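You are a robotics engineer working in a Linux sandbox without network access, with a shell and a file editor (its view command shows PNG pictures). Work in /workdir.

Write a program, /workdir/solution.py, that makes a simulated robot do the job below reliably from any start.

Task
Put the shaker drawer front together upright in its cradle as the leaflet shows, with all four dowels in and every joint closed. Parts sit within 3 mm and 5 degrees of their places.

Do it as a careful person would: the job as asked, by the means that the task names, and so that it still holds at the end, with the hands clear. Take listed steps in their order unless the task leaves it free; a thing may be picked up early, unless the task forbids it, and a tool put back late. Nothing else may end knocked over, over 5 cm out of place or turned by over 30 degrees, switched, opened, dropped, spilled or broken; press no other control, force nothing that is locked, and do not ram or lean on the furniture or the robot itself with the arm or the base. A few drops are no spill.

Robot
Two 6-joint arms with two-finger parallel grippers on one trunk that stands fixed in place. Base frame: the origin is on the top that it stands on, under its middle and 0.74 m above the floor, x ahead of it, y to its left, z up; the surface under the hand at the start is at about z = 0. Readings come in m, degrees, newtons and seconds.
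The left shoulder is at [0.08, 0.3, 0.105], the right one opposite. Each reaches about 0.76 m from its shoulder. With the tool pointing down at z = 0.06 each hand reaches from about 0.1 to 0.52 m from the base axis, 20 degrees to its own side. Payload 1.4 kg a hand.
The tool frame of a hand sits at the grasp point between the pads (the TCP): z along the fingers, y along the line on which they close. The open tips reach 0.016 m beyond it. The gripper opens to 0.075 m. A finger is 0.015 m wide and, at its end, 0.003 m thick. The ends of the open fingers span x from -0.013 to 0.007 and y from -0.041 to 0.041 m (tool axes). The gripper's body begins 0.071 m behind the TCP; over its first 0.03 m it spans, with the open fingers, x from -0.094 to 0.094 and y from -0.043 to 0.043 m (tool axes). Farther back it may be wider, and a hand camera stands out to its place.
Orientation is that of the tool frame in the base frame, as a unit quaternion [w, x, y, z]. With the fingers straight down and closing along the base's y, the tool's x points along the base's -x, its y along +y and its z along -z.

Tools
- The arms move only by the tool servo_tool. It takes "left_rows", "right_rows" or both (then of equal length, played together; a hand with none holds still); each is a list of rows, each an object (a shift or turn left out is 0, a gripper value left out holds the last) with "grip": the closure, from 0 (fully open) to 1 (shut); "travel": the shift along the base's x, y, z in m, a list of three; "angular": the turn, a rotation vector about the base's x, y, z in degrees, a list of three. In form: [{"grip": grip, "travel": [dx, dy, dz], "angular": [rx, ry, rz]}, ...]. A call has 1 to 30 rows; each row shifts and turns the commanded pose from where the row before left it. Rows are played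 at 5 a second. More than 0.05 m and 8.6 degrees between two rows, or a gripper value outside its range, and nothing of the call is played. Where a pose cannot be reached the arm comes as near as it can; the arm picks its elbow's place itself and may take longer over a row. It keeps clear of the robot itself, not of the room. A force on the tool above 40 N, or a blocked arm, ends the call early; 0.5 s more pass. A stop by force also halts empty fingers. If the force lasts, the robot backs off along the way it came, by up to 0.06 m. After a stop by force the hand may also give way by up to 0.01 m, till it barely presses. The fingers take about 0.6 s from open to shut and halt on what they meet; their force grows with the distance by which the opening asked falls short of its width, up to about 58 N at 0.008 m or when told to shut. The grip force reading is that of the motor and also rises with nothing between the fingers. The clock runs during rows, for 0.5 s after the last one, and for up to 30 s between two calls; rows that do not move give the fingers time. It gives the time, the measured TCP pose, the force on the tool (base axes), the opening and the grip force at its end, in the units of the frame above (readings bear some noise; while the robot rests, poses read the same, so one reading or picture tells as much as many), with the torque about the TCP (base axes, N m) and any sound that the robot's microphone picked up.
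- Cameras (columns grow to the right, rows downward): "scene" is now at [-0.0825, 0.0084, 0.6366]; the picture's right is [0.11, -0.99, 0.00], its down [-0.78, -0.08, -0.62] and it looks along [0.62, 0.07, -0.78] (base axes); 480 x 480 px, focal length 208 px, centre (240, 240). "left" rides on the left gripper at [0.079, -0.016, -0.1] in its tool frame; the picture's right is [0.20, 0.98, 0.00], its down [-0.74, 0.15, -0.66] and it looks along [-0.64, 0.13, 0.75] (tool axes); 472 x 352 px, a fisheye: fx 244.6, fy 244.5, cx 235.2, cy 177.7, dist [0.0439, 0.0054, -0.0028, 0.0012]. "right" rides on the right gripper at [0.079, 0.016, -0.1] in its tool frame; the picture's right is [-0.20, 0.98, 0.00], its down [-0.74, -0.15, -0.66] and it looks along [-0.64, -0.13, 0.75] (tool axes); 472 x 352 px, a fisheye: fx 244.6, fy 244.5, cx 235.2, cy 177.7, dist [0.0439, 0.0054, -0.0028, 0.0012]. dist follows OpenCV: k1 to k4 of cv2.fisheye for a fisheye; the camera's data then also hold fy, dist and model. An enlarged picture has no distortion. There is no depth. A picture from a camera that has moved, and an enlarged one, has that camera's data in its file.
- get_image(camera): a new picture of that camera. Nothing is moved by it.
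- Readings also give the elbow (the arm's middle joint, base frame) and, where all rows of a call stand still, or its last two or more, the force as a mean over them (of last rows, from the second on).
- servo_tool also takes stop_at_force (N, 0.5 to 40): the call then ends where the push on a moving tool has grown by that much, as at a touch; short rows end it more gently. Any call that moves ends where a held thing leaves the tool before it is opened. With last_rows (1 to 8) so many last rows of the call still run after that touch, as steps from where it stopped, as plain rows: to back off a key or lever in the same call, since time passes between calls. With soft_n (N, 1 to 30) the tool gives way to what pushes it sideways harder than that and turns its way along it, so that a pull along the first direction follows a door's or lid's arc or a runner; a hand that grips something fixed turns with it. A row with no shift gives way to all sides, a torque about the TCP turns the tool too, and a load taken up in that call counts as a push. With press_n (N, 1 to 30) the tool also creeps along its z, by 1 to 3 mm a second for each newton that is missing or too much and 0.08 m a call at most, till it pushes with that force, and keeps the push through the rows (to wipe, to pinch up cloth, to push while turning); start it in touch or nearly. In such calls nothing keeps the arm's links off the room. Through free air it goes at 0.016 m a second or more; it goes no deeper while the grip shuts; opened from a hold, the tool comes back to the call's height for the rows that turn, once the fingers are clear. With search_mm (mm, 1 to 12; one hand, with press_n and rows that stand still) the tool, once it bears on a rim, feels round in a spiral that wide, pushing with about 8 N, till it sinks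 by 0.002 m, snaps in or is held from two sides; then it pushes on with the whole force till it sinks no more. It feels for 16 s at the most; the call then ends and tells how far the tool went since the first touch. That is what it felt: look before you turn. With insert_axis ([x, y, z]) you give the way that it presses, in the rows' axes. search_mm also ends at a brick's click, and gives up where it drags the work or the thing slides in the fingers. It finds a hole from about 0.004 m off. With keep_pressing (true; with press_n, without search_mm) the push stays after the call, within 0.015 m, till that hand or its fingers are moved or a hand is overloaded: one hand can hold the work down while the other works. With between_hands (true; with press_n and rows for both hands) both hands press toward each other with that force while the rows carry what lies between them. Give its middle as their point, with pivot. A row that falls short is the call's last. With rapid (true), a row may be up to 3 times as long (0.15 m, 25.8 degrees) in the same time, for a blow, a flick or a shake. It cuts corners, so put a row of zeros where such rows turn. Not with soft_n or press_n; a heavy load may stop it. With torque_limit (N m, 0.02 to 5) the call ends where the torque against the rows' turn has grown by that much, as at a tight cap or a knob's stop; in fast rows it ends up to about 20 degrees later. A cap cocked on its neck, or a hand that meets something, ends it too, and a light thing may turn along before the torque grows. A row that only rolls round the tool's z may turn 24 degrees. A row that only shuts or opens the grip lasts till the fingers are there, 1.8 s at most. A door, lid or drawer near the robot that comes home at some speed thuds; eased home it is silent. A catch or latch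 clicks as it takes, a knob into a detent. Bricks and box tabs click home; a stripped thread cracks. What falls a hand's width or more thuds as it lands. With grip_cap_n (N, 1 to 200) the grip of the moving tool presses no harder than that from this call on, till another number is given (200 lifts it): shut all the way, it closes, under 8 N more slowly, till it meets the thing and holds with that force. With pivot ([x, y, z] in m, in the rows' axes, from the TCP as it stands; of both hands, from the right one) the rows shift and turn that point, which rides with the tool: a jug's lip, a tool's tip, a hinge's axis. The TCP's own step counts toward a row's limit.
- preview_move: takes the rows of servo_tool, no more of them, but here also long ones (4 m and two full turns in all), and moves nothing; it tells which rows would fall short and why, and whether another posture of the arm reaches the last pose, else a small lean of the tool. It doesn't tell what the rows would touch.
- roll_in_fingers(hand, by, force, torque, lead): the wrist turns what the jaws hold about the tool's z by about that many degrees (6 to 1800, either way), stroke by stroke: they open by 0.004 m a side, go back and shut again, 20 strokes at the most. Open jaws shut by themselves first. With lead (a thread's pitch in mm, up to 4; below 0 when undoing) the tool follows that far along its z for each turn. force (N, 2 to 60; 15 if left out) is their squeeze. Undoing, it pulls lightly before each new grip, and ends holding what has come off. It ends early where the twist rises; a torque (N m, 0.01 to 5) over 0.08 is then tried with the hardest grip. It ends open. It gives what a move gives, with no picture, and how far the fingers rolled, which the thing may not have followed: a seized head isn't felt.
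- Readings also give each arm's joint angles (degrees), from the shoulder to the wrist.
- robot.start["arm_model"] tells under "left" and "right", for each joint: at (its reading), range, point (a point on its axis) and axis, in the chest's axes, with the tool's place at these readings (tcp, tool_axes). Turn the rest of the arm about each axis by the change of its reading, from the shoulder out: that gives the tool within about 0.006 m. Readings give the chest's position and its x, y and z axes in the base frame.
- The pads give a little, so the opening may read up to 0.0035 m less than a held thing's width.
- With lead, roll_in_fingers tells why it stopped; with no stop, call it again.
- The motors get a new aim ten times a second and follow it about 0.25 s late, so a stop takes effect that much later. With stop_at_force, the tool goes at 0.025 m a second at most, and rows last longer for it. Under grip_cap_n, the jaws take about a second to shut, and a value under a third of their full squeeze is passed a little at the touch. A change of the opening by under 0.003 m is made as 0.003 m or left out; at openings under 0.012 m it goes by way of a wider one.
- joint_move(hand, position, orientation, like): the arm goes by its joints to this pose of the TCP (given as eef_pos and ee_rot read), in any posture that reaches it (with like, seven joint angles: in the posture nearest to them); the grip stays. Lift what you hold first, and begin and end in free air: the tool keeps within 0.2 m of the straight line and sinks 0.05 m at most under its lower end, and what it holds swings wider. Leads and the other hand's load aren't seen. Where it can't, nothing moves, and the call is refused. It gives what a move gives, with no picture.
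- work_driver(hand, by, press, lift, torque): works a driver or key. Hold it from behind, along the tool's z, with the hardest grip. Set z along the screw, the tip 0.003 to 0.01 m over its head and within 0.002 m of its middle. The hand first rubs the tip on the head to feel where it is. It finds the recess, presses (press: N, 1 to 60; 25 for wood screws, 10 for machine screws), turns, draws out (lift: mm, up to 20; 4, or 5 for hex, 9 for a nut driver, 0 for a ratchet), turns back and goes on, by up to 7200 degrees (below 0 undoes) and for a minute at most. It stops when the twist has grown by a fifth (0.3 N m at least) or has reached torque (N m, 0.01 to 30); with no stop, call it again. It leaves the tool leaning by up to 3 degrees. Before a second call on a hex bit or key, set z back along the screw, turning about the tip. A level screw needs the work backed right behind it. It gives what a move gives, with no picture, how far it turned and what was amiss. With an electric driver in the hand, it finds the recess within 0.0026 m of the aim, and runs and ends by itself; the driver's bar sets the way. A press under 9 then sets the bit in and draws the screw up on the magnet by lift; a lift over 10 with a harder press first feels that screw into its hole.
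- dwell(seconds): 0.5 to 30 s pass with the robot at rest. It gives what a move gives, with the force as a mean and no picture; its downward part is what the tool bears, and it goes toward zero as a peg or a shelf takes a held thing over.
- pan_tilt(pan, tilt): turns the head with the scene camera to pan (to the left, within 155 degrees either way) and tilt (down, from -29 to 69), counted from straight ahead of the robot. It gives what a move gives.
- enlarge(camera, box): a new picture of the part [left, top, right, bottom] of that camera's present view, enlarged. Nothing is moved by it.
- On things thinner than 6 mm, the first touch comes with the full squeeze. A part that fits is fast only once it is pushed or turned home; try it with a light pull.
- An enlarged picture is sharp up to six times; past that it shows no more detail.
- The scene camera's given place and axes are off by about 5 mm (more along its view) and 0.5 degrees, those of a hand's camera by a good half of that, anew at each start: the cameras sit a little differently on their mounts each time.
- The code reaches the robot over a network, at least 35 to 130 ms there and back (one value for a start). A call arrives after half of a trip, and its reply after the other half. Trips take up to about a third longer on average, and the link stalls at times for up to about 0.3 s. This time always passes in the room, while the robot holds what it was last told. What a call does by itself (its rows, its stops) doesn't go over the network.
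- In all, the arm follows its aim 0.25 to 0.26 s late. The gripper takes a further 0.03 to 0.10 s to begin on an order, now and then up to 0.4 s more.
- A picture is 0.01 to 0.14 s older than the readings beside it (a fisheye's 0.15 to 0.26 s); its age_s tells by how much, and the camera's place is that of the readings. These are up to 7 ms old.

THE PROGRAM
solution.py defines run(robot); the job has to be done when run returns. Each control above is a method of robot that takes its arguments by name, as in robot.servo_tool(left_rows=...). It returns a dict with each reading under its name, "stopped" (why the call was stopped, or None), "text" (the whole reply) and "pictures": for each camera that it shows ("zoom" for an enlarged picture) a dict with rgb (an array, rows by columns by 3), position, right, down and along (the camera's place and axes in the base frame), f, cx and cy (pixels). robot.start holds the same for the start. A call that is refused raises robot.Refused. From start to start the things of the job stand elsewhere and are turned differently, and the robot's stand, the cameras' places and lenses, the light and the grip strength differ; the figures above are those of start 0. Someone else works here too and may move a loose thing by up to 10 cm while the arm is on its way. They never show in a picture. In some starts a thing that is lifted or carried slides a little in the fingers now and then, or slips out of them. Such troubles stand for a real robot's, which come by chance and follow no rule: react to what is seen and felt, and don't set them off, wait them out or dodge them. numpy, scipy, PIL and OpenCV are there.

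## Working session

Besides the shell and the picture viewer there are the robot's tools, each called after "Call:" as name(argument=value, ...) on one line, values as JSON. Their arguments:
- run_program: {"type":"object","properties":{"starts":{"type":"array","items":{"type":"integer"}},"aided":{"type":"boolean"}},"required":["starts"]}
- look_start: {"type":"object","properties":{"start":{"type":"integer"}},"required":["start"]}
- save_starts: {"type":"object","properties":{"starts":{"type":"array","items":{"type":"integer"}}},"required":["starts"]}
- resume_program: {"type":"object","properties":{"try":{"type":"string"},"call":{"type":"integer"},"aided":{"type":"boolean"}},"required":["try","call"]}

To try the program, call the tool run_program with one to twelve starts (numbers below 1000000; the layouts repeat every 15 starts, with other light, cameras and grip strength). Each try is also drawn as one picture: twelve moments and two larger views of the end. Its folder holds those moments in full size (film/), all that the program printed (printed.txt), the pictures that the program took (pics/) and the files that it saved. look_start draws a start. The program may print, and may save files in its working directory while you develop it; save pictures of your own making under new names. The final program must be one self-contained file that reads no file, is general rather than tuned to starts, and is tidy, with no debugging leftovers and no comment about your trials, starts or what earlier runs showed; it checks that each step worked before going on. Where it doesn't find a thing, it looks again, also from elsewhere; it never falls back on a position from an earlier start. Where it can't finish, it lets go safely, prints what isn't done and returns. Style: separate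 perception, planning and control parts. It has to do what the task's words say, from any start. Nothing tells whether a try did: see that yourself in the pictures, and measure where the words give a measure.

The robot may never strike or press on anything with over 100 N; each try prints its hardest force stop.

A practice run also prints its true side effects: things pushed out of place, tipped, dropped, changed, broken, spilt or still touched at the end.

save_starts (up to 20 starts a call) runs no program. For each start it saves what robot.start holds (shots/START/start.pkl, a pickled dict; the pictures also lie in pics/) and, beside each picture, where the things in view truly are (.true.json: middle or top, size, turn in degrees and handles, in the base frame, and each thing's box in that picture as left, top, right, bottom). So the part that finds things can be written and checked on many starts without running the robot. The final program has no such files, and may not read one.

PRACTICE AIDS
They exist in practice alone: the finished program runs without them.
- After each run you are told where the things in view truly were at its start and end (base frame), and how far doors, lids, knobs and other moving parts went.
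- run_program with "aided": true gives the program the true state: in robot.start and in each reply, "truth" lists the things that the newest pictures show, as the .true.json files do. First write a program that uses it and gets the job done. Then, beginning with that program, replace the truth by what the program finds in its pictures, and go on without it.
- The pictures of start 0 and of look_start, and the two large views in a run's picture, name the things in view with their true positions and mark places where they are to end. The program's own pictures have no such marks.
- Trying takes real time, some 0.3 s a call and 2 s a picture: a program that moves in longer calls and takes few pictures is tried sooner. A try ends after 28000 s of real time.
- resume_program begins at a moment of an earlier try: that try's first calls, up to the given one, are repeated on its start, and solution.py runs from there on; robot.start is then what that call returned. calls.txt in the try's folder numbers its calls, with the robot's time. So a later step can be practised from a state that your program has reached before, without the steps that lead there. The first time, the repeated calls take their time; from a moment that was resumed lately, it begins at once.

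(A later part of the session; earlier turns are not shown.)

Call:
run_program(starts=[112,113,114,115,116,117])

```text
start 112: the program ran to its end; ended at 1718 s after 967 calls; force stops 0; side effects: none; picture: runs/034_start112/film.png
truly, at the start (base frame, m): grooved rail middle [0.125, 0.012, 0.025], turned -88.0 degrees; grooved rail middle [0.215, -0.46, 0.025], turned -106.0 degrees; middle muntin middle [0.49, 0.17, 0.064], turned -62.0 degrees; end stile middle [0.45, 0.245, 0.064], turned -62.0 degrees; inset panel middle [0.44, -0.602, 0.06], turned -90.0 degrees; wooden dowel middle [0.344, -0.583, 0.025], turned -6.0 degrees; end stile middle [0.53, 0.095, 0.064], turned 118.0 degrees; inset panel middle [0.524, -0.603, 0.06], turned -90.0 degrees; wooden dowel middle [0.339, -0.623, 0.025], turned -6.0 degrees; stile holder middle [0.49, 0.17, 0.01], turned -62.0 degrees; dowel holder middle [0.346, -0.563, 0.01], turned -96.0 degrees; panel holder middle [0.482, -0.603, 0.013], turned -90.0 degrees
truly, at the end (base frame, m): grooved rail middle [0.38, -0.24, 0.037], turned -90.0 degrees; grooved rail middle [0.38, -0.24, 0.177], turned 90.0 degrees; middle muntin middle [0.38, -0.24, 0.107], turned -90.0 degrees; end stile middle [0.38, -0.075, 0.107], turned -90.0 degrees; inset panel middle [0.38, -0.161, 0.106], turned 90.0 degrees; end stile middle [0.38, -0.405, 0.107], turned 90.0 degrees; inset panel middle [0.38, -0.32, 0.106], turned 90.0 degrees
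truly, parts that move: dining light switch turns from -25 (shut) to 25 (open) degrees: 25 at the start, 25 to 25 on the way, 25 at the end; kitchen light switch turns from -25 (shut) to 25 (open) degrees: 25 at the start, 25 to 25 on the way, 25 at the end
Fitting the bottom rail.
Fitting the first lower dowel.
Fitting the second lower dowel.
Fitting the first stile.
Fitting the second stile.
Setback: a stile slipped out of the fingers.
Fitting the second stile.
Fitting the muntin.
Fitting the first panel.
Fitting the second panel.
Fitting the first upper dowel.
Fitting the second upper dowel.
The second upper dowel is not home yet.
Fitting the top rail.
The drawer front is together.

start 113: the program ran to its end; ended at 758 s after 548 calls; force stops 0; side effects: none; picture: runs/034_start113/film.png
truly, at the start (base frame, m): grooved rail middle [0.291, 0.41, 0.025], turned -93.0 degrees; grooved rail middle [0.156, -0.24, 0.025], turned -93.0 degrees; middle muntin middle [0.473, 0.451, 0.064], turned -107.0 degrees; end stile middle [0.499, 0.532, 0.064], turned -107.0 degrees; inset panel middle [0.498, -0.271, 0.06], turned -85.0 degrees; wooden dowel middle [0.33, -0.23, 0.025], turned -37.0 degrees; wooden dowel middle [0.281, -0.294, 0.025], turned -37.0 degrees; end stile middle [0.448, 0.37, 0.064], turned 73.0 degrees; inset panel middle [0.582, -0.263, 0.06], turned -85.0 degrees; wooden dowel middle [0.306, -0.262, 0.025], turned -37.0 degrees; wooden dowel middle [0.257, -0.326, 0.025], turned -37.0 degrees; dowel holder middle [0.293, -0.278, 0.01], turned -127.0 degrees; panel holder middle [0.54, -0.267, 0.013], turned -85.0 degrees; stile holder middle [0.473, 0.451, 0.01], turned -107.0 degrees; leaflet middle [0.56,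 0.077, 0.133], turned -89.0 degrees
truly, at the end (base frame, m): grooved rail middle [0.38, 0.06, 0.037], turned 90.0 degrees; grooved rail middle [0.156, -0.24, 0.025], turned -93.0 degrees; middle muntin middle [0.38, 0.061, 0.107], turned -90.0 degrees; end stile middle [0.38, 0.225, 0.107], turned -90.0 degrees; inset panel middle [0.452, -0.199, 0.025], turned -49.0 degrees; end stile middle [0.38, -0.104, 0.107], turned 89.0 degrees; inset panel middle [0.563, -0.254, 0.06], turned -62.0 degrees
Fitting the bottom rail.
Fitting the first lower dowel.
Fitting the second lower dowel.
Fitting the first stile.
Fitting the second stile.
Fitting the muntin.
Fitting the first panel.
Setback: a panel slipped out of the fingers.
Fitting the first panel.
Setback: there is no part within reach for the first panel.
Fitting the first panel.
Setback: there is no part within reach for the first panel.
Fitting the first panel.
Setback: there is no part within reach for the first panel.
Fitting the first panel.
Setback: there is no part within reach for the first panel.
Fitting the first panel.
Setback: there is no part within reach for the first panel.
Fitting the first panel.
Setback: there is no part within reach for the first panel.
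Fitting the first panel.
Setback: there is no part within reach for the first panel.
Fitting the first panel.
Setback: there is no part within reach for the first panel.
Fitting the first panel.
Setback: there is no part within reach for the first panel.
Fitting the first panel.
Setback: there is no part within reach for the first panel.
Fitting the first panel.
Setback: there is no part within reach for the first panel.
Fitting the first panel.
Setback: there is no part within reach for the first panel.
Fitting the first panel.
Setback: there is no part within reach for the first panel.
Not done: the first panel is not in; the second panel is not in; the first upper dowel is not in; the second upper dowel is not in; the top rail is not in.

start 114: the program ran to its end; ended at 1756 s after 1009 calls; force stops 0; side effects: none; picture: runs/034_start114/film.png
truly, at the start (base frame, m): grooved rail middle [0.222, 0.351, 0.025], turned -91.0 degrees; grooved rail middle [0.178, -0.104, 0.025], turned -78.0 degrees; middle muntin middle [0.399, 0.429, 0.064], turned -74.0 degrees; end stile middle [0.375, 0.51, 0.064], turned -74.0 degrees; inset panel middle [0.414, -0.269, 0.06], turned -82.0 degrees; wooden dowel middle [0.301, -0.237, 0.025], turned 6.0 degrees; wooden dowel middle [0.309, -0.316, 0.025], turned 6.0 degrees; end stile middle [0.423, 0.347, 0.064], turned 106.0 degrees; inset panel middle [0.499, -0.256, 0.06], turned -82.0 degrees; wooden dowel middle [0.305, -0.277, 0.025], turned 6.0 degrees; wooden dowel middle [0.313, -0.356, 0.025], turned 6.0 degrees; panel holder middle [0.457, -0.262, 0.013], turned -82.0 degrees; dowel holder middle [0.307, -0.296, 0.01], turned -84.0 degrees; stile holder middle [0.399, 0.429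, 0.01], turned -74.0 degrees; leaflet middle [0.597, 0.146, 0.133], turned -87.0 degrees
truly, at the end (base frame, m): grooved rail middle [0.38, 0.061, 0.037], turned 90.0 degrees; grooved rail middle [0.379, 0.061, 0.177], turned -90.0 degrees; middle muntin middle [0.38, 0.061, 0.107], turned -90.0 degrees; end stile middle [0.38, 0.225, 0.107], turned -90.0 degrees; inset panel middle [0.38, -0.018, 0.106], turned -90.0 degrees; end stile middle [0.379, -0.104, 0.107], turned 90.0 degrees; inset panel middle [0.38, 0.141, 0.106], turned 90.0 degrees
truly, parts that move: kitchen light switch turns from -25 (shut) to 25 (open) degrees: 25 at the start, 25 to 25 on the way, 25 at the end
Fitting the bottom rail.
Fitting the first lower dowel.
Fitting the second lower dowel.
Fitting the first stile.
Fitting the second stile.
Fitting the muntin.
Fitting the first panel.
Fitting the second panel.
Fitting the first upper dowel.
The first upper dowel is not home yet.
Fitting the second upper dowel.
The second upper dowel is not home yet.
Fitting the top rail.
The drawer front is together.

start 115: the program ran to its end; ended at 1552 s after 901 calls; force stops 0; side effects: none; picture: runs/034_start115/film.png
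truly, at the start (base frame, m): grooved rail middle [0.253, 0.324, 0.025], turned -96.0 degrees; grooved rail middle [0.192, -0.14, 0.025], turned -71.0 degrees; middle muntin middle [0.426, 0.377, 0.064], turned -69.0 degrees; end stile middle [0.395, 0.457, 0.064], turned -69.0 degrees; inset panel middle [0.475, -0.297, 0.06], turned -104.0 degrees; wooden dowel middle [0.32, -0.211, 0.025], turned 20.0 degrees; wooden dowel middle [0.348, -0.286, 0.025], turned 20.0 degrees; end stile middle [0.456, 0.298, 0.064], turned 111.0 degrees; inset panel middle [0.557, -0.318, 0.06], turned -104.0 degrees; wooden dowel middle [0.334, -0.249, 0.025], turned 20.0 degrees; wooden dowel middle [0.361, -0.324, 0.025], turned 20.0 degrees; dowel holder middle [0.341, -0.267, 0.01], turned -70.0 degrees; stile holder middle [0.426, 0.377, 0.01], turned -69.0 degrees; panel holder middle [0.516, -0.307, 0.013], turned -104.0 degrees; leaflet middle [0.619, 0.06, 0.133], turned -90.0 degrees
truly, at the end (base frame, m): grooved rail middle [0.38, 0.061, 0.037], turned 90.0 degrees; grooved rail middle [0.38, 0.061, 0.177], turned -90.0 degrees; middle muntin middle [0.38, 0.06, 0.107], turned -90.0 degrees; end stile middle [0.38, 0.226, 0.107], turned -90.0 degrees; inset panel middle [0.38, 0.14, 0.106], turned -90.0 degrees; end stile middle [0.38, -0.104, 0.107], turned 90.0 degrees; inset panel middle [0.38, -0.019, 0.106], turned -90.0 degrees
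truly, parts that move: kitchen light switch turns from -25 (shut) to 25 (open) degrees: 25 at the start, 25 to 25 on the way, 25 at the end
Fitting the bottom rail.
Fitting the first lower dowel.
The first lower dowel is not home yet.
Fitting the second lower dowel.
Fitting the first stile.
Fitting the second stile.
Fitting the muntin.
Fitting the first panel.
Fitting the second panel.
Fitting the first upper dowel.
Fitting the second upper dowel.
Fitting the top rail.
The drawer front is together.

start 116: the program ran to its end; ended at 7946 s after 4719 calls; force stops 0; side effects: none; picture: runs/034_start116/film.png
truly, at the start (base frame, m): grooved rail middle [0.319, 0.348, 0.025], turned -102.0 degrees; grooved rail middle [0.254, -0.225, 0.025], turned -85.0 degrees; middle muntin middle [0.523, 0.456, 0.064], turned -84.0 degrees; end stile middle [0.514, 0.54, 0.064], turned -84.0 degrees; inset panel middle [0.413, -0.307, 0.06], turned -98.0 degrees; wooden dowel middle [0.33, -0.222, 0.025], turned -2.0 degrees; wooden dowel middle [0.328, -0.302, 0.025], turned -2.0 degrees; end stile middle [0.531, 0.371, 0.064], turned 96.0 degrees; inset panel middle [0.496, -0.319, 0.06], turned -98.0 degrees; wooden dowel middle [0.329, -0.262, 0.025], turned -2.0 degrees; wooden dowel middle [0.327, -0.342, 0.025], turned -2.0 degrees; dowel holder middle [0.328, -0.282, 0.01], turned -92.0 degrees; panel holder middle [0.455, -0.313, 0.013], turned -98.0 degrees; stile holder middle [0.523, 0.456, 0.01], turned -84.0 degrees; leaflet middle [0.588, 0.011, 0.133], turned -86.0 degrees
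truly, at the end (base frame, m): grooved rail middle [0.38, 0.061, 0.037], turned 90.0 degrees; grooved rail middle [0.254, -0.225, 0.025], turned -85.0 degrees; middle muntin middle [0.44, 0.053, 0.024], turned -86.0 degrees; end stile middle [0.38, 0.227, 0.107], turned -90.0 degrees; inset panel middle [0.38, 0.143, 0.106], turned 90.0 degrees; wooden dowel middle [0.327, -0.302, 0.025], turned 0.0 degrees; end stile middle [0.379, -0.104, 0.107], turned 90.0 degrees; inset panel middle [0.499, -0.316, 0.06], turned -112.0 degrees; wooden dowel middle [0.327, -0.342, 0.025], turned 0.0 degrees
Fitting the bottom rail.
The bottom rail is not home yet.
Fitting the first lower dowel.
Fitting the second lower dowel.
Fitting the first stile.
Fitting the second stile.
Fitting the muntin.
Fitting the first panel.
Setback: the first panel does not go in.
The muntin is not home yet.
The muntin is not home yet.
The muntin is not home yet.
The muntin is not home yet.
Fitting the first panel.
Setback: the first panel does not go in.
Fitting the first panel.
Setback: the first panel does not go in.
Fitting the first panel.
Setback: the first panel does not go in.
Fitting the first panel.
Setback: the first panel does not go in.
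Fitting the first panel.
Setback: the first panel does not go in.
Fitting the first panel.
Setback: the first panel does not go in.
Fitting the first panel.
Setback: the first panel does not go in.
Fitting the first panel.
Setback: the first panel does not go in.
Fitting the first panel.
Setback: the first panel does not go in.
Fitting the first panel.
Setback: the first panel does not go in.
Fitting the first panel.
Setback: the first panel does not go in.
Fitting the first panel.
Setback: the first panel does not go in.
Fitting the first panel.
Fitting the second panel.
Setback: the panel does not show where it was.
Not done: the muntin is not quite home; the second panel is not in; the first upper dowel is not in; the second upper dowel is not in; the top rail is not in.

start 117: the program ran to its end; ended at 1263 s after 783 calls; force stops 0; side effects: none; picture: runs/034_start117/film.png
truly, at the start (base frame, m): grooved rail middle [0.14, 0.248, 0.025], turned -94.0 degrees; grooved rail middle [0.21, -0.263, 0.025], turned -84.0 degrees; middle muntin middle [0.423, 0.476, 0.064], turned -121.0 degrees; end stile middle [0.466, 0.549, 0.064], turned -121.0 degrees; inset panel middle [0.414, -0.257, 0.06], turned -87.0 degrees; wooden dowel middle [0.298, -0.22, 0.025], turned 2.0 degrees; wooden dowel middle [0.301, -0.3, 0.025], turned 2.0 degrees; end stile middle [0.379, 0.403, 0.064], turned 59.0 degrees; inset panel middle [0.496, -0.253, 0.06], turned -87.0 degrees; wooden dowel middle [0.299, -0.26, 0.025], turned 2.0 degrees; wooden dowel middle [0.302, -0.34, 0.025], turned 2.0 degrees; panel holder middle [0.454, -0.255, 0.013], turned -87.0 degrees; dowel holder middle [0.3, -0.28, 0.01], turned -88.0 degrees; stile holder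 middle [0.423, 0.476, 0.01], turned -121.0 degrees; leaflet middle [0.548, 0.073, 0.133], turned -90.0 degrees
truly, at the end (base frame, m): grooved rail middle [0.38, 0.061, 0.037], turned -90.0 degrees; grooved rail middle [0.21, -0.263, 0.025], turned -84.0 degrees; middle muntin middle [0.38, 0.058, 0.107], turned -90.0 degrees; end stile middle [0.38, 0.225, 0.107], turned -90.0 degrees; inset panel middle [0.38, 0.14, 0.106], turned -90.0 degrees; wooden dowel middle [0.44, -0.099, 0.005], turned -1.0 degrees; end stile middle [0.434, -0.103, 0.067], turned 90.0 degrees; inset panel middle [0.513, -0.272, 0.06], turned -109.0 degrees; wooden dowel middle [0.301, -0.34, 0.025], turned 2.0 degrees
truly, parts that move: dining light switch turns from -25 (shut) to 25 (open) degrees: 25 at the start, 25 to 25 on the way, 25 at the end
Fitting the bottom rail.
Fitting the first lower dowel.
Fitting the second lower dowel.
Fitting the second lower dowel.
Fitting the first stile.
Fitting the second stile.
The second stile is not home yet.
Fitting the muntin.
Fitting the first panel.
Fitting the second stile.
Setback: there is no part within reach for the second stile.
Fitting the second stile.
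Setback: there is no part within reach for the second stile.
Fitting the second stile.
Setback: there is no part within reach for the second stile.
Fitting the second stile.
Setback: there is no part within reach for the second stile.
Fitting the second stile.
Setback: there is no part within reach for the second stile.
Fitting the second stile.
Setback: there is no part within reach for the second stile.
Fitting the second stile.
Setback: there is no part within reach for the second stile.
Fitting the second stile.
Setback: there is no part within reach for the second stile.
Fitting the second stile.
Setback: there is no part within reach for the second stile.
Fitting the second stile.
Setback: there is no part within reach for the second stile.
Fitting the second stile.
Setback: there is no part within reach for the second stile.
Fitting the second stile.
Setback: there is no part within reach for the second stile.
Fitting the second stile.
Setback: there is no part within reach for the second stile.
Fitting the second stile.
Setback: there is no part within reach for the second stile.
Not done: the second lower dowel does not show in its place; the second stile is not in; the second panel is not in; the first upper dowel is not in; the second upper dowel is not in; the top rail is not in.
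```

View /workdir/runs/034_start116/film.png

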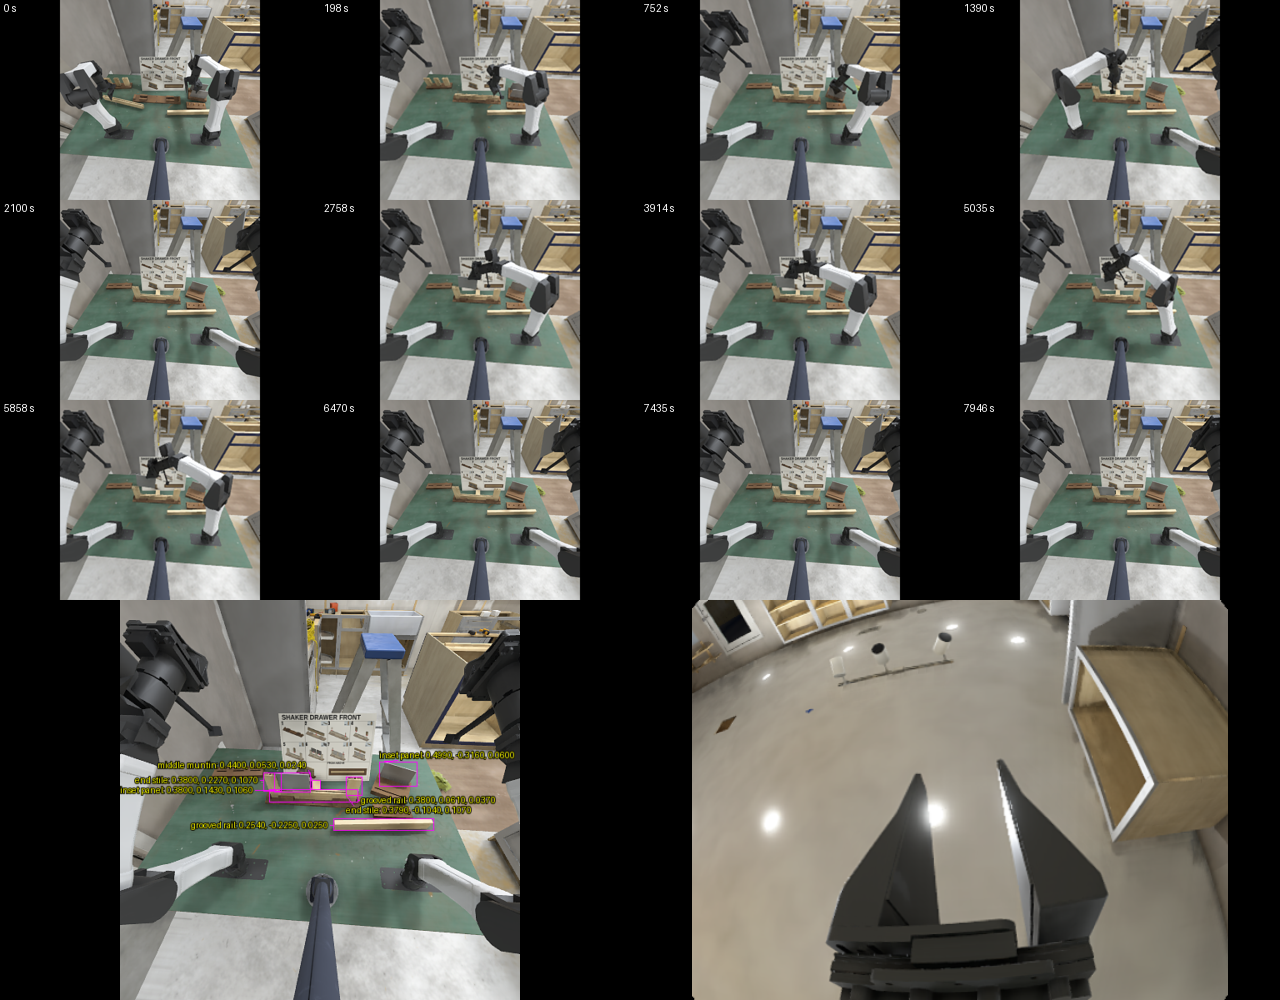

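View /workdir/runs/034_start117/film.png

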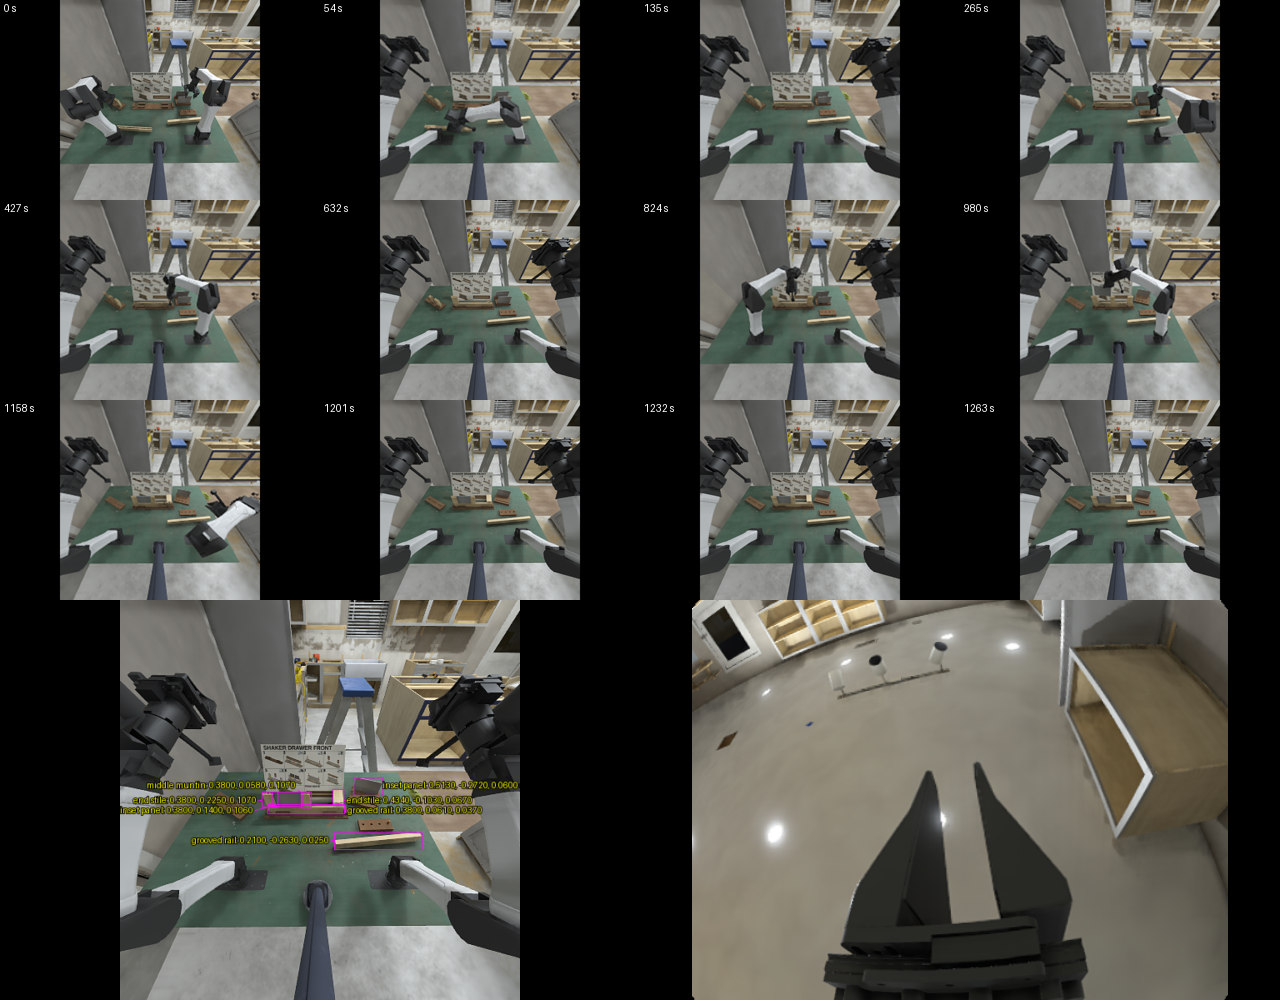

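View /workdir/runs/034_start113/film.png

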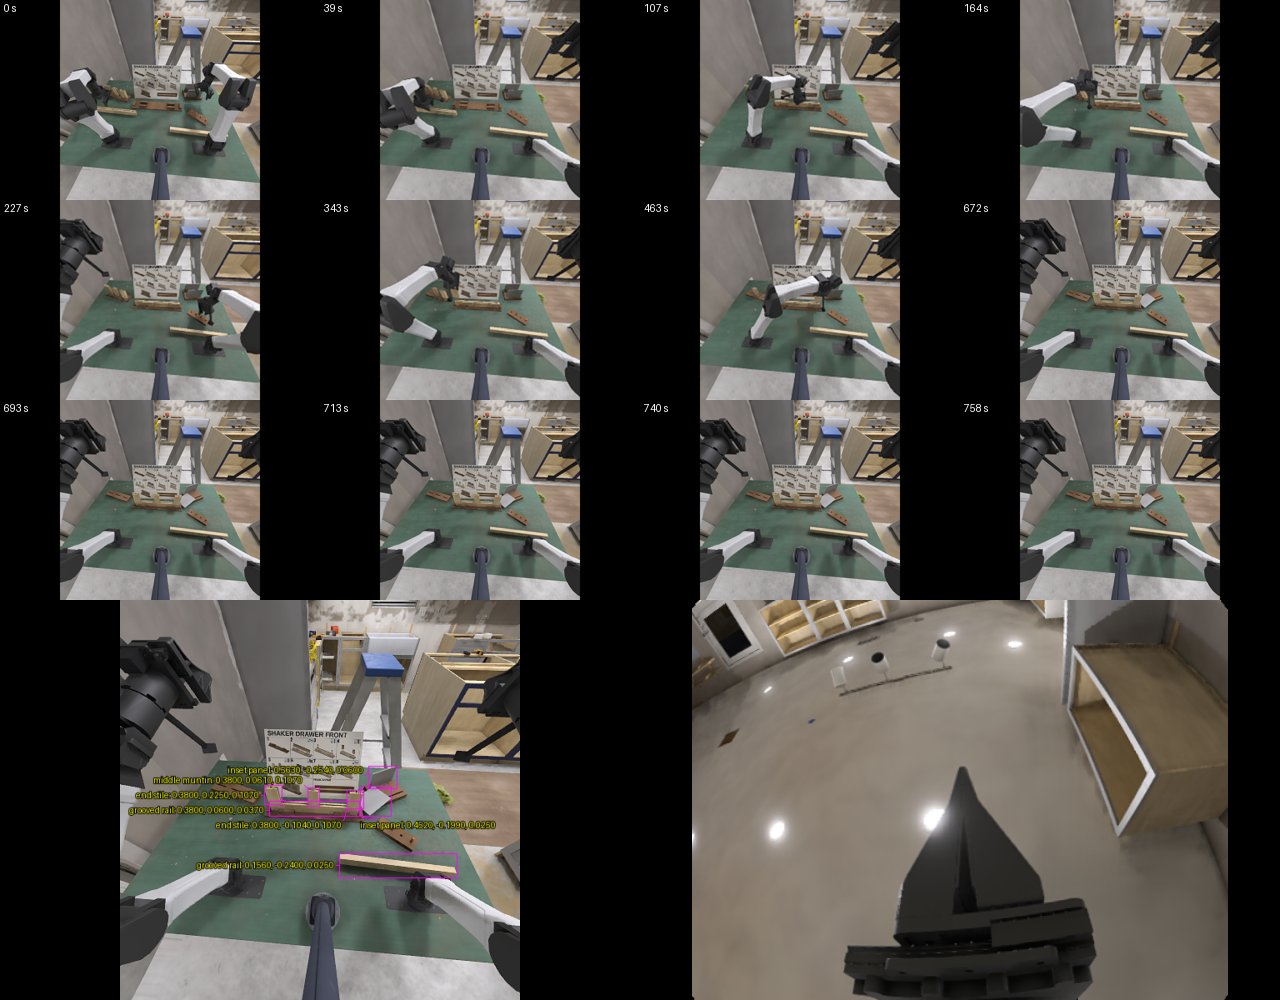

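```bash
cd /workdir && cat src/d_world.py src/h_eyes.py
```

```text
from c_search import *
# ======================================================================================
# Perception: what is known of where everything is
# ======================================================================================

HALF_X, HALF_Y, HALF_Z = turn(x=math.pi), turn(y=math.pi), turn(z=math.pi)
CONTENTS = {STILE_HOLDER: [("stile", STILE, shift(-0.085, 0, 0.064)), ("muntin", MUNTIN, shift(0, 0, 0.064)),
                           ("stile", STILE, shift(0.085, 0, 0.064) @ HALF_Z)],
            PANEL_HOLDER: [("panel", PANEL, shift(0, e * 0.042, 0.0604)) for e in SIDES],
            DOWEL_HOLDER: [("dowel", DOWEL, shift(x * MM, 0, 0.025)) for x in (-60, -20, 20, 60)]}
ROLLS = {RAIL: turn(x=math.pi / 2), STILE: turn(z=math.pi / 2), MUNTIN: turn(z=math.pi / 2)}  # onto the next side
WELL_SEEN, UNSEEN = 0.5, 0.25  # shares of an outline that are found where a thing is there, and where it is gone
ENOUGH_POINTS = 12  # of an outline, to tell the one from the other
TOOL_DOUBT = spread(2.5, 0.6)  # how far off a tool may be in a fit that looks right

# How far a part in the work may be from its place, along and about its own axes, in mm and degrees.
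PLAY = {RAIL: (0.8, 0.4, 20, 0.3, 3, 0.15), STILE: (0.7, 0.5, 20, 0.3, 0.5, 1), MUNTIN: (30, 0.5, 20, 0.3, 0.5, 2),
        PANEL: (3, 0.5, 100, 0.4, 3, 0.3), DOWEL: (0.8, 0.6, 20, 1, 1, 5)}
DOWEL_ROOM = 2 * MM  # by which a dowel goes deeper than half its length


class Placement(Frame):
    """A frame with the belief of how it stands on a base frame or, without one, in the world.

    `slack` is the uncertainty that comes on top from one look to the next, and `doubt` is how far the
    frame may be off when the pictures speak against the belief. Both are given in the frame's own axes."""

    def __init__(self, relative, covariance, slack, base=None, doubt=np.zeros((6, 6))):
        self.relative, self.covariance, self.slack, self.base, self.doubt = relative, covariance, slack, base, doubt
        self.predict()

    def ride(self):
        self.T = self.relative if self.base is None else self.base.T @ self.relative

    def predict(self):
        if self.base is not None:
            self.base.predict()
        self.ride()
        return self.T

    def tie(self):
        return Tie(self, self.covariance + self.slack, self.base, self.relative)

    def confined(self, relative):
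        """The nearest pose that the frame can have."""
        return relative

    def put(self, T):
        self.relative = self.confined(T if self.base is None else inverse(self.base.T) @ T)
        self.ride()

    def learn(self, fit):
        self.covariance = fit.covariance(self, self.base)
        self.put(self.T)

    def move_to(self, relative):
        self.relative, self.covariance = relative, self.covariance + 0.1 * self.doubt
        self.ride()

    def redefine(self, change):
        """Puts the frame at `change` in its former axes, as for a turn that leaves a part looking the same."""
        self.relative = self.relative @ change
        self.covariance, self.slack, self.doubt = seen_from(change, self.covariance, self.slack, self.doubt)
        self.ride()


class Seating(Placement):
    """The placement of a part in the work, whose joints leave it little play."""

    def __init__(self, relative, nominal, play, base):
        self.nominal, self.play = nominal, np.array(play) * STEP_UNITS
        covariance = np.diag(np.minimum(self.play, (2.5, 1, 0.6, 1, 0.5, 1) * STEP_UNITS) ** 2)
        doubt = np.diag(np.minimum(self.play, (8, 1, play[2] / 3, 1, 1.5, 1) * STEP_UNITS) ** 2)
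        super().__init__(self.confined(relative, 1.0), covariance, 0.02 * covariance, base, doubt)

    def confined(self, relative, leeway=2.0):
        T = nudged(self.nominal, np.clip(step_between(self.nominal, relative), -leeway * self.play, leeway * self.play))
        T[2, 3] = max(T[2, 3], self.nominal[2, 3] - DOWEL_ROOM)
        return T


def seen_from(T, *covariances):
    """Covariances of a frame, put into the axes of a frame that rides on it at T."""
    return [carried(T) @ covariance @ carried(T).T for covariance in covariances]


class ToolPlacement(Placement):
    """Where a tool truly is for given joint readings: a Kalman filter over the errors of the arm.

    Its state is an offset and a give under load for each joint, a shift of the arm's foot, and a
    further error of each joint that changes as the arm moves."""

    STEADY = np.r_[np.array([1.2, 1.2, 1.2, 2, 2, 2]) * DEG, np.array([0, 0.15, 0.2, 0.8, 0.8, 0.8]) * DEG,
                   np.array([7, 7, 3]) * MM]
    USUAL_GIVE = 0.07 * DEG  # of shoulder and elbow, for each N m
    WANDER = np.array([0.25, 0.25, 0.3, 0.5, 0.5, 0.5]) * DEG

    def __init__(self, chain, q):
        self.nominal, self.chain, self.q, self.base = chain, copy.copy(chain), q, None
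        self.state, self.errors = np.zeros(21), np.diag(np.r_[self.STEADY, self.WANDER] ** 2)
        self.state[7:9], self.push = self.USUAL_GIVE, 0.0
        self.predict()

    def _mixing(self, q):
        load = self.chain.weight_torques(q) + self.chain.force_torques(q, self.push * UP)
        return np.hstack([np.eye(6), np.diag(load), np.zeros((6, 3)), np.eye(6)])

    def joint_errors(self, q):
        return self._mixing(q) @ self.state

    def pose_at(self, q):
        return self.chain.forward(q + self.joint_errors(q))

    def readings_for(self, posture):
        """The joint readings at which the arm truly has this posture."""
        return posture - self.joint_errors(posture - self.joint_errors(posture))

    def moved_to(self, q):
        kept = np.r_[np.ones(15), np.full(6, math.exp(-np.linalg.norm(q - self.q) / (60 * DEG)))]
        self.state, self.q = self.state * kept, q
        renewed = np.diag(np.r_[self.STEADY, self.WANDER] ** 2 * (1 - kept ** 2))
        self.errors = self.errors * np.outer(kept, kept) + renewed
        self.loosen(0.15)

    def loosen(self, share):
        """Allows for a change in the arm that its readings do not show, as from a load or a push."""
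        now = np.diag(self.errors)[15:]
        self.errors[15:, 15:] += np.diag((share * self.WANDER) ** 2 * np.maximum(1 - now / (2 * self.WANDER) ** 2, 0))

    def predict(self):
        self.T = self.pose_at(self.q)
        return self.T

    def _slope(self):
        H = self.chain.jacobian(self.q + self.joint_errors(self.q)) @ self._mixing(self.q)
        H[:3, 12:15] = self.T[:3, :3].T
        return H

    def tie(self):
        H = self._slope()
        return Tie(self, H @ self.errors @ H.T + spread(0.05, 0.02), None, self.pose_at(self.q))

    def learn(self, fit):
        H = self._slope()
        expected = H @ self.errors @ H.T + spread(0.05, 0.02)
        gain = self.errors @ H.T @ np.linalg.inv(expected)
        for _ in range(2):
            self.state = self.state + gain @ step_between(self.pose_at(self.q), self.T)
            self.chain.base = self.nominal.base + self.state[12:15]
        self.errors = self.errors - gain @ (expected - fit.covariance(self)) @ gain.T
        off = self.joint_errors(self.q)
        self.chain.low, self.chain.high = self.nominal.low + np.maximum(off, 0), self.nominal.high + np.minimum(off, 0)


class Thing(Body):
    """A body of the job. `support` is the thing or arm that it rests in, or None for the table.

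    `seen` is the share of its outline that the last telling pictures bore out, and `home` is where it was found."""

    def __init__(self, name, shape):
        super().__init__(name, shape, None)
        self.support, self.home, self.seen = None, None, 1.0

    def stand(self, T):
        covariance, slack, doubt = seen_from(pose(T[:3, :3]), spread((10, 10, 0.2), (0.2, 0.2, 5)),
                                             spread((0.2, 0.2, 0), (0, 0, 0.05)), spread((8, 8, 0), (0, 0, 4)))
        lengthwise = spread((35 if self.shape is RAIL else 0, 0, 0), 0)
        self.frame, self.support = Placement(T, covariance, slack, None, doubt + lengthwise), None

    def rest_in(self, holder, relative):
        self.frame = Placement(relative, spread((0.7, 0.5, 0.3), (1.5, 1.0, 1.0)), spread(0.1, 0.15), holder.frame,
                               spread((2, 2, 5), 2.5))
        self.support = holder

    def sit_in(self, cradle, nominal):
        self.frame = Seating(inverse(cradle.T) @ self.frame.predict(), nominal, PLAY[self.shape], cradle.frame)
        self.support = cradle

    def ride_on(self, arm):
        """The fingers centre a part and square it up. It can still slide along their pads and turn between them."""
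        relative = inverse(arm.T) @ self.T
        closing = relative[1, :3]
        squared = closing * [1, 1, 0] if self.shape is DOWEL else closing * (np.abs(closing) == np.abs(closing).max())
        relative = pose(rotation(np.cross(relative[:3, :3] @ unit(squared), [0, 1, 0]))) @ relative
        relative[1, 3] = 0.0
        covariance, slack, doubt = seen_from(relative, spread((1.2, 0.3, 1.2), (0.5, 2, 0.5)),
                                             spread((0.2, 0.04, 0.2), (0.08, 0.3, 0.08)),
                                             spread((8, 0.1, 9), (0.2, 6, 0.2)))
        self.frame, self.support = Placement(relative, covariance, slack, arm.tool, doubt), arm


class World:
    """The things of the job."""

    def __init__(self):
        self.leaflet, self.cradle = Thing("leaflet", LEAFLET), Thing("cradle", CRADLE)
        self.holders = [Thing(name, shape) for name, shape in (
            ("stile holder", STILE_HOLDER), ("panel holder", PANEL_HOLDER), ("dowel holder", DOWEL_HOLDER))]
        self.parts = [Thing("rail", RAIL) for _ in range(2)]
        for holder in self.holders:
            for name, shape, _ in CONTENTS[holder.shape]:
                self.parts.append(Thing(name, shape))
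                self.parts[-1].support = holder
        self.everything = [self.leaflet, self.cradle] + self.parts[:2] + self.holders + self.parts[2:]
        self.table, self.table_top = None, None

    def set_table(self, bounds):
        self.table = bounds
        self.table_top = Body("table", Shape([box(*bounds.T / MM, (-20, 0), "table")]), Frame(np.eye(4)))

    def things(self):
        """The things whose place is known, each with its pose brought up to date."""
        known = [thing for thing in self.everything if thing.frame is not None]
        for thing in known:
            if isinstance(thing.support, Thing):
                thing.frame.base = thing.support.frame
            thing.frame.predict()
        return known

    def contents(self, holder):
        return [part for part in self.parts if part.support is holder]

    def misplaced(self):
        """The things that the pictures do not show where they should be, but for those that go with another."""
        gone = [thing for thing in self.everything
                if thing.support is None and (not thing.frame or thing.seen < WELL_SEEN)]
        return gone + [part for part in self.parts
                       if isinstance(part.support, Thing) and part.support not in gone and part.seen < UNSEEN]


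class Sighting:
    """Brings the beliefs into line with pictures that were all taken while nothing moved."""

    def __init__(self, world, robot_bodies, pictures):
        self.things, self.pictures, self.last = world.things(), list(pictures), None
        self.scene = self.things + robot_bodies + [world.table_top]
        for picture in self.pictures:
            picture.frame.predict()

    def fit(self, bodies, reaches):
        views = [(picture, [body for body in bodies if shows(picture, body)]) for picture in self.pictures]
        frames = [picture.frame for picture in self.pictures] + [body.frame for _, shown in views for body in shown]
        for frame in frames:
            if frame.base is not None and frame.base not in frames:
                frames.append(frame.base)
        self.last = Fit(views, self.scene, [frame.tie() for frame in dict.fromkeys(frames)]).run(reaches)
        for thing in self.things:
            if thing.frame not in frames:
                thing.frame.ride()

    def doubtful(self):
        """The things that the pictures should show clearly, and do not show where the last fit has them."""
        supports = [(thing, *self.last.support(thing)) for thing in self.things]
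        return [thing for thing, share, count in supports if count >= ENOUGH_POINTS and share < WELL_SEEN]

    def try_poses(self, thing, poses, looseness, margin, reaches=(6, 3, 2)):
        """Moves the thing to the best of these poses, each refined by a fit, if the pictures bear that one
        out better by `margin` than the pose that the thing is believed to have. Tells whether they did."""
        frame, believed, results = thing.frame, thing.frame.relative, []
        frame.ride()
        for T, extra in [(frame.T, 0.0)] + [(T, looseness) for T in poses]:
            frame.put(T)
            tie = Tie(frame, frame.covariance + frame.slack + extra, frame.base)
            fit = Fit([(picture, [thing]) for picture in self.pictures], self.scene, [tie]).run(reaches)
            results.append((fit.evidence(), frame.T))
        evidence, T = max(results[1:], key=lambda result: result[0])
        is_better = evidence > results[0][0] + margin + 0.05 * abs(evidence)
        if is_better:
            frame.put(T)
            frame.covariance = frame.covariance + looseness
        else:
            frame.relative, frame.T = believed, results[0][1]
        for other in self.things:
            if other.support is thing:
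                other.frame.ride()
        return is_better

    def search_near(self, thing):
        """Looks for a thing all around its believed pose. Tells whether it had moved."""
        frame = thing.frame
        frame.ride()
        outlines = [Outline(picture, thing, self.scene, 10.0) for picture in self.pictures]
        outlines = [outline for outline in outlines if len(outline.points)]
        if not outlines:
            return False
        poses = best_poses(frame.T, frame.doubt, lambda poses: sum(outline.merits(poses) for outline in outlines))
        return self.try_poses(thing, poses, 0.1 * frame.doubt, 8)

    def tell_side(self, part):
        """Checks which way round its length a loose part is. Tells whether that is not as believed so far."""
        if part.shape not in ROLLS or isinstance(part.frame, Seating):
            return False
        rolls = [np.linalg.matrix_power(ROLLS[part.shape], quarters) for quarters in (2, 1, 3)]
        if part.support:
            return part.shape is not MUNTIN and self.try_poses(part, [part.T @ rolls[0]], spread(0.5, 0.5), 12, (2, 2))
        believed, eye, results = part.frame, self.pictures[0].frame.T[:3, 3], []
        for T in [believed.T @ roll for roll in [np.eye(4)] + rolls]:
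            T[:3, 3] += (T[:3, 3] - eye) * (np.abs(T[2, :3]) @ part.shape.high - T[2, 3]) / (T[2, 3] - eye[2])
            part.stand(T)
            self.search_near(part)
            fit = Fit([(picture, [part]) for picture in self.pictures], self.scene, [part.frame.tie()]).run((3, 2))
            results.append((fit.evidence(), part.frame))
        evidence, frame = max(results[1:], key=lambda result: result[0])
        is_better = evidence > results[0][0] + 12 + 0.05 * abs(evidence)
        part.frame = frame if is_better else believed
        part.frame.put(part.T)
        return is_better

    def search_tool(self, tool, bodies):
        """Tries other poses of a tool, in case its camera has taken some edges for their neighbours."""
        outlines = [o for o in self.last.outlines
                    if o.picture.frame.base is tool and tool not in (o.body.frame, o.body.frame.base)]
        if sum(len(o.points) for o in outlines) < 3 * ENOUGH_POINTS:
            return
        begun, evidence = {frame: frame.T for frame in self.last.frames}, self.last.evidence()
        results = [(evidence + 10 + 0.03 * abs(evidence), self.last, begun)]
        for T in best_poses(tool.T, TOOL_DOUBT, lambda poses: sum(
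                o.merits(tool.T @ np.linalg.inv(poses) @ o.body.T) for o in outlines)):
            for frame, at in begun.items():
                frame.T = T @ inverse(begun[tool]) @ at if tool in (frame, frame.base) else at
            self.fit(bodies, (3, 3, 2))
            results.append((self.last.evidence(), self.last, {frame: frame.T for frame in self.last.frames}))
        _, self.last, poses = max(results, key=lambda result: result[0])
        for frame, T in poses.items():
            frame.T = T

    def settle(self, extra_bodies=()):
        """Searches for the things that do not fit, leaves out those that still do not, and learns from the rest."""
        bodies = self.things + list(extra_bodies)
        suspects = self.doubtful()
        if suspects:
            self.fit([body for body in bodies if body not in suspects], (4, 2))
            for thing in suspects:
                self.search_near(thing)
            self.fit(bodies, (4, 3, 2))
            suspects = self.doubtful()
        for thing in self.things:
            share, count = self.last.support(thing)
            if count >= ENOUGH_POINTS:
                thing.seen = share
        if suspects:
            self.fit([body for body in bodies if body not in suspects], (3, 2))
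        self.accept()

    def accept(self):
        for frame in self.last.frames:
            frame.learn(self.last)


def best_poses(T, doubt, merits):
    """A few poses around T, within the doubt, that have the best merits. They are found in ever closer samples."""
    random, along_axes = np.random.default_rng(0), np.diag(np.sqrt(np.diag(doubt)))[:3]
    steps, straight = np.zeros((1, 6)), (np.linspace(-3, 3, 140)[:, None, None] * along_axes).reshape(-1, 6)
    for scale, count in ((1.0, 1300), (0.3, 600), (0.1, 300)):
        offsets = scale * random.multivariate_normal(np.zeros(6), doubt, count)
        steps = np.vstack([steps, steps[random.integers(len(steps), size=count)] + offsets]
                          + [steps[0] + straight] * (scale > 0.1))
        poses = np.tile(np.eye(4), (len(steps), 1, 1))
        poses[:, :3, :3], poses[:, :3, 3] = Rotation.from_rotvec(steps[:, 3:]).as_matrix(), steps[:, :3]
        oddness = (steps @ np.linalg.pinv(doubt) * steps).sum(1)
        best = np.argsort(0.5 * oddness - merits(T @ poses))[:12]
        steps, poses = steps[best], T @ poses[best]
    return poses[::5]


def shows(picture, body):
    """Whether a body lies in a picture, at least in part, and large enough to be measured."""
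    local = transform(inverse(picture.frame.T) @ body.T, body.shape.skin(0.03))
    pixels = picture.pixels(local[local[:, 2] > 0.02])
    return picture.contains(pixels).sum() > 0 and np.ptp(pixels, axis=0).max() > 14
from g_arms import *
# ======================================================================================
# Control: taking pictures and bringing what is known up to date
# ======================================================================================

FOUND = 0.3  # the least merit of a search result that is followed up
UNCHECKED = 0.35  # counts as the share that was seen of such a result, until a picture shows enough of it
LYING = turn(x=math.pi / 2)
ATTITUDES = {LEAFLET: [shift(z=132 * MM) @ turn(x=-30 * DEG)],
             RAIL: [shift(z=25 * MM), shift(z=9.5 * MM) @ LYING],
             STILE: [shift(z=9.5 * MM) @ LYING, shift(z=25 * MM) @ turn(y=math.pi / 2)],
             MUNTIN: [shift(z=9.5 * MM) @ LYING, shift(z=20 * MM) @ turn(y=math.pi / 2)],
             PANEL: [shift(z=2.9 * MM) @ LYING],
             DOWEL: [shift(z=4.76 * MM) @ LYING]}


def around(spot, radius):
    return spot + radius * np.vstack([np.eye(3), -np.eye(3)])


class Eyes:
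    """The three cameras."""

    def __init__(self, robot, world, arms):
        self.robot, self.world, self.arms = robot, world, arms
        head = Picture(robot.start["pictures"]["scene"])
        head.frame = Placement(head.given, spread((5, 5, 8), 0.5), spread(0.03, 0.003))
        self.lenses = {"scene": head, **{arm.hand: arm.lens for arm in arms}}

    def sighting(self, pictures):
        return Sighting(self.world, [body for arm in self.arms for body in arm.bodies()], pictures)

    def _enlarged(self, camera, box):
        return self.robot.enlarge(camera=camera, box=[int(v) for v in box])["pictures"]["zoom"]

    def close_ups(self, camera, groups):
        """An enlarged picture around each group of points that is in view."""
        lens, pictures = self.lenses[camera], []
        size = np.array([lens.width, lens.height])
        for pixels in map(lens.project, groups):
            if lens.contains(pixels).any():
                low, high = np.maximum(pixels.min(0), 0), np.minimum(pixels.max(0), size)
                half = int(np.clip((high - low).max() / 2 + 3, 40, 110))
                middle = np.clip((low + high) / 2, half, size - half).astype(int)
                pictures.append(Picture(self._enlarged(camera, np.r_[middle - half, middle + half]), lens.frame))
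        return pictures

    def overview(self):
        """A sharp picture of the whole table from the head."""
        wide, lens = self.robot.get_image(camera="scene")["pictures"]["scene"], self.lenses["scene"]
        size = lens.width // 3
        top = np.clip(lens.project(np.array([0.7, 0.0, 0.15]))[1] - 10, 0, size)
        tiles = [self._enlarged("scene", (x, y, x + size, y + size))
                 for y in (top, top + size) for x in (0, size, 2 * size)]
        return Picture(mosaic(wide, tiles, 3), lens.frame)

    def survey(self):
        """Measures everything from the head, and searches the table for what is not where it should be."""
        world, pictures = self.world, [self.overview()]
        if world.table is None:
            world.set_table(TableMap(pictures[0]).table)
        if world.things():
            work = world.contents(world.cradle)
            groups = [thing.corners() for thing in world.things() if thing.seen < WELL_SEEN and thing not in work]
            groups += [around(transform(world.cradle.T, (e * 0.1, 0.0, 0.1)), 0.11) for e in SIDES if work]
            pictures += self.close_ups("scene", groups)
            for part in work:
                part.seen = 1.0
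            sighting = self.sighting(pictures)
            sighting.fit(sighting.things, (6, 4, 3, 2))
            sighting.settle()
        self.search("scene", pictures, world.misplaced())

    def search(self, camera, pictures, sought):
        """Searches the table for things in the first of the pictures. Returns those that were not found."""
        if not sought:
            return []
        world, table = self.world, TableMap(pictures[0], self.world.table)
        for thing in world.things():
            if shows(pictures[0], thing) and (thing.support or thing) not in sought:
                table.explain(thing.shape, thing.T)
        before = {thing: dict(vars(thing)) for thing in sought}
        needed = {thing: WELL_SEEN if thing.frame else UNCHECKED * (thing in world.parts) for thing in sought}
        fresh = [thing for thing in sought if self._find(table, thing)]
        if not fresh:
            return sought
        close_ups = self.close_ups(camera, [thing.corners() for thing in fresh if thing in world.parts])
        sighting = self.sighting(pictures + close_ups)
        sighting.fit([thing for thing in sighting.things if thing.support is None], (20, 14, 9, 6))
        for thing in fresh:
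            if thing in world.holders + world.parts:
                sighting.search_near(thing)
        sighting.fit(sighting.things, (4, 3, 2))
        for thing in fresh:
            thing.frame.put(thing.T)
        for part in world.parts:
            if part in fresh or part.support in fresh:
                sighting.tell_side(part)
        sighting.fit(sighting.things, (3, 2))
        sighting.settle()
        found = [thing for thing in fresh if thing.seen >= needed[thing]]
        for thing in fresh:
            if thing not in found:
                vars(thing).update(before[thing])
            elif not before[thing]["frame"] or np.linalg.norm((thing.T - before[thing]["frame"].T)[:3, 3]) > 10 * MM:
                thing.home = thing.T
        return [thing for thing in sought if thing not in found]

    def _find(self, table, thing):
        """Stands a thing, with all that rests in it, where the picture shows its like. Tells whether it does."""
        parts = self.world.contents(thing)
        usual_places = [at for *_, at in CONTENTS.get(thing.shape, ())]
        places = [part.frame.relative for part in parts] if thing.frame else usual_places
        contents = [(part.shape, at) for part, at in zip(parts, places) if part.shape is not DOWEL]
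        yaw = heading(thing.T) if thing.frame and thing.shape is not LEAFLET else -math.pi / 2
        swing = 50 * DEG if thing.shape is LEAFLET else math.pi / 2
        T, merit = max((table.find(thing.shape, attitude, contents, (yaw - swing, yaw + swing))
                        for attitude in ATTITUDES.get(thing.shape, [np.eye(4)])), key=lambda result: result[1])
        if merit < FOUND:
            return False
        thing.stand(T)
        thing.seen = UNCHECKED
        table.explain(thing.shape, T)
        for part, at in zip(parts, places):
            if part.frame is None:
                part.rest_in(thing, at)
            table.explain(part.shape, T @ at)
        return True

    def look(self, arm, spots=(), sought=(), from_head=True):
        """Measures the hand, its load and the things in its view.

        The spots get enlarged pictures. The load and the sought things may have moved, and are searched for."""
        wide = Picture(self.robot.get_image(camera=arm.hand)["pictures"][arm.hand], arm.camera)
        sighting, unsure = self.sighting([wide]), [arm.held] * bool(arm.held) + list(sought)
        is_mount_unsure = arm.held is None and np.diag(arm.camera.covariance)[:3].min() > (1 * MM) ** 2
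        fingers = [body for body in sighting.scene
                   if is_mount_unsure and body.name == "finger" and body.frame is arm.tool]
        still = [thing for thing in sighting.things
                 if thing not in unsure or thing.support not in (self.world.cradle, arm)]
        self._line_up(arm, sighting, still)
        sighting.fit(still + fingers, (14, 9, 6, 4, 3))
        groups = [around(spot, 0.03) for spot in spots]
        sighting.pictures += self.close_ups(arm.hand, groups)
        if from_head:
            corners = np.vstack([np.zeros((0, 3))] + [thing.corners() for thing in unsure])
            groups = [np.vstack([group, corners[np.linalg.norm(corners - spot, axis=1) < 0.19]])
                      for spot, group in zip(spots, groups)]
            sighting.pictures += self.close_ups("scene", groups or [thing.corners() for thing in sought])
        if len(sighting.pictures) > 1:
            sighting.fit(still + fingers, (6, 4))
        for thing in unsure:
            sighting.search_near(thing)
        sighting.fit(sighting.things + fingers, (4, 3, 2))
        if len(spots):
            sighting.search_tool(arm.tool, sighting.things + fingers)
        sighting.settle(fingers)
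        return sighting

    @staticmethod
    def _line_up(arm, sighting, still):
        """Turns the tool, with all that rides on it, so that the still things lie roughly right in its picture."""
        wide = sighting.pictures[0]
        middle, offset = best_shift(wide, [thing for thing in still if shows(wide, thing)], sighting.scene, 44)
        seen, expected = wide.rays(np.array([middle + offset, middle]))
        eye = arm.camera.T[:3, 3]
        arm.tool.T = pose(None, eye) @ pose(rotation(np.cross(seen, expected))) @ pose(None, -eye) @ arm.tool.T
        for frame in [arm.camera] + ([arm.held.frame] if arm.held else []):
            frame.ride()
```

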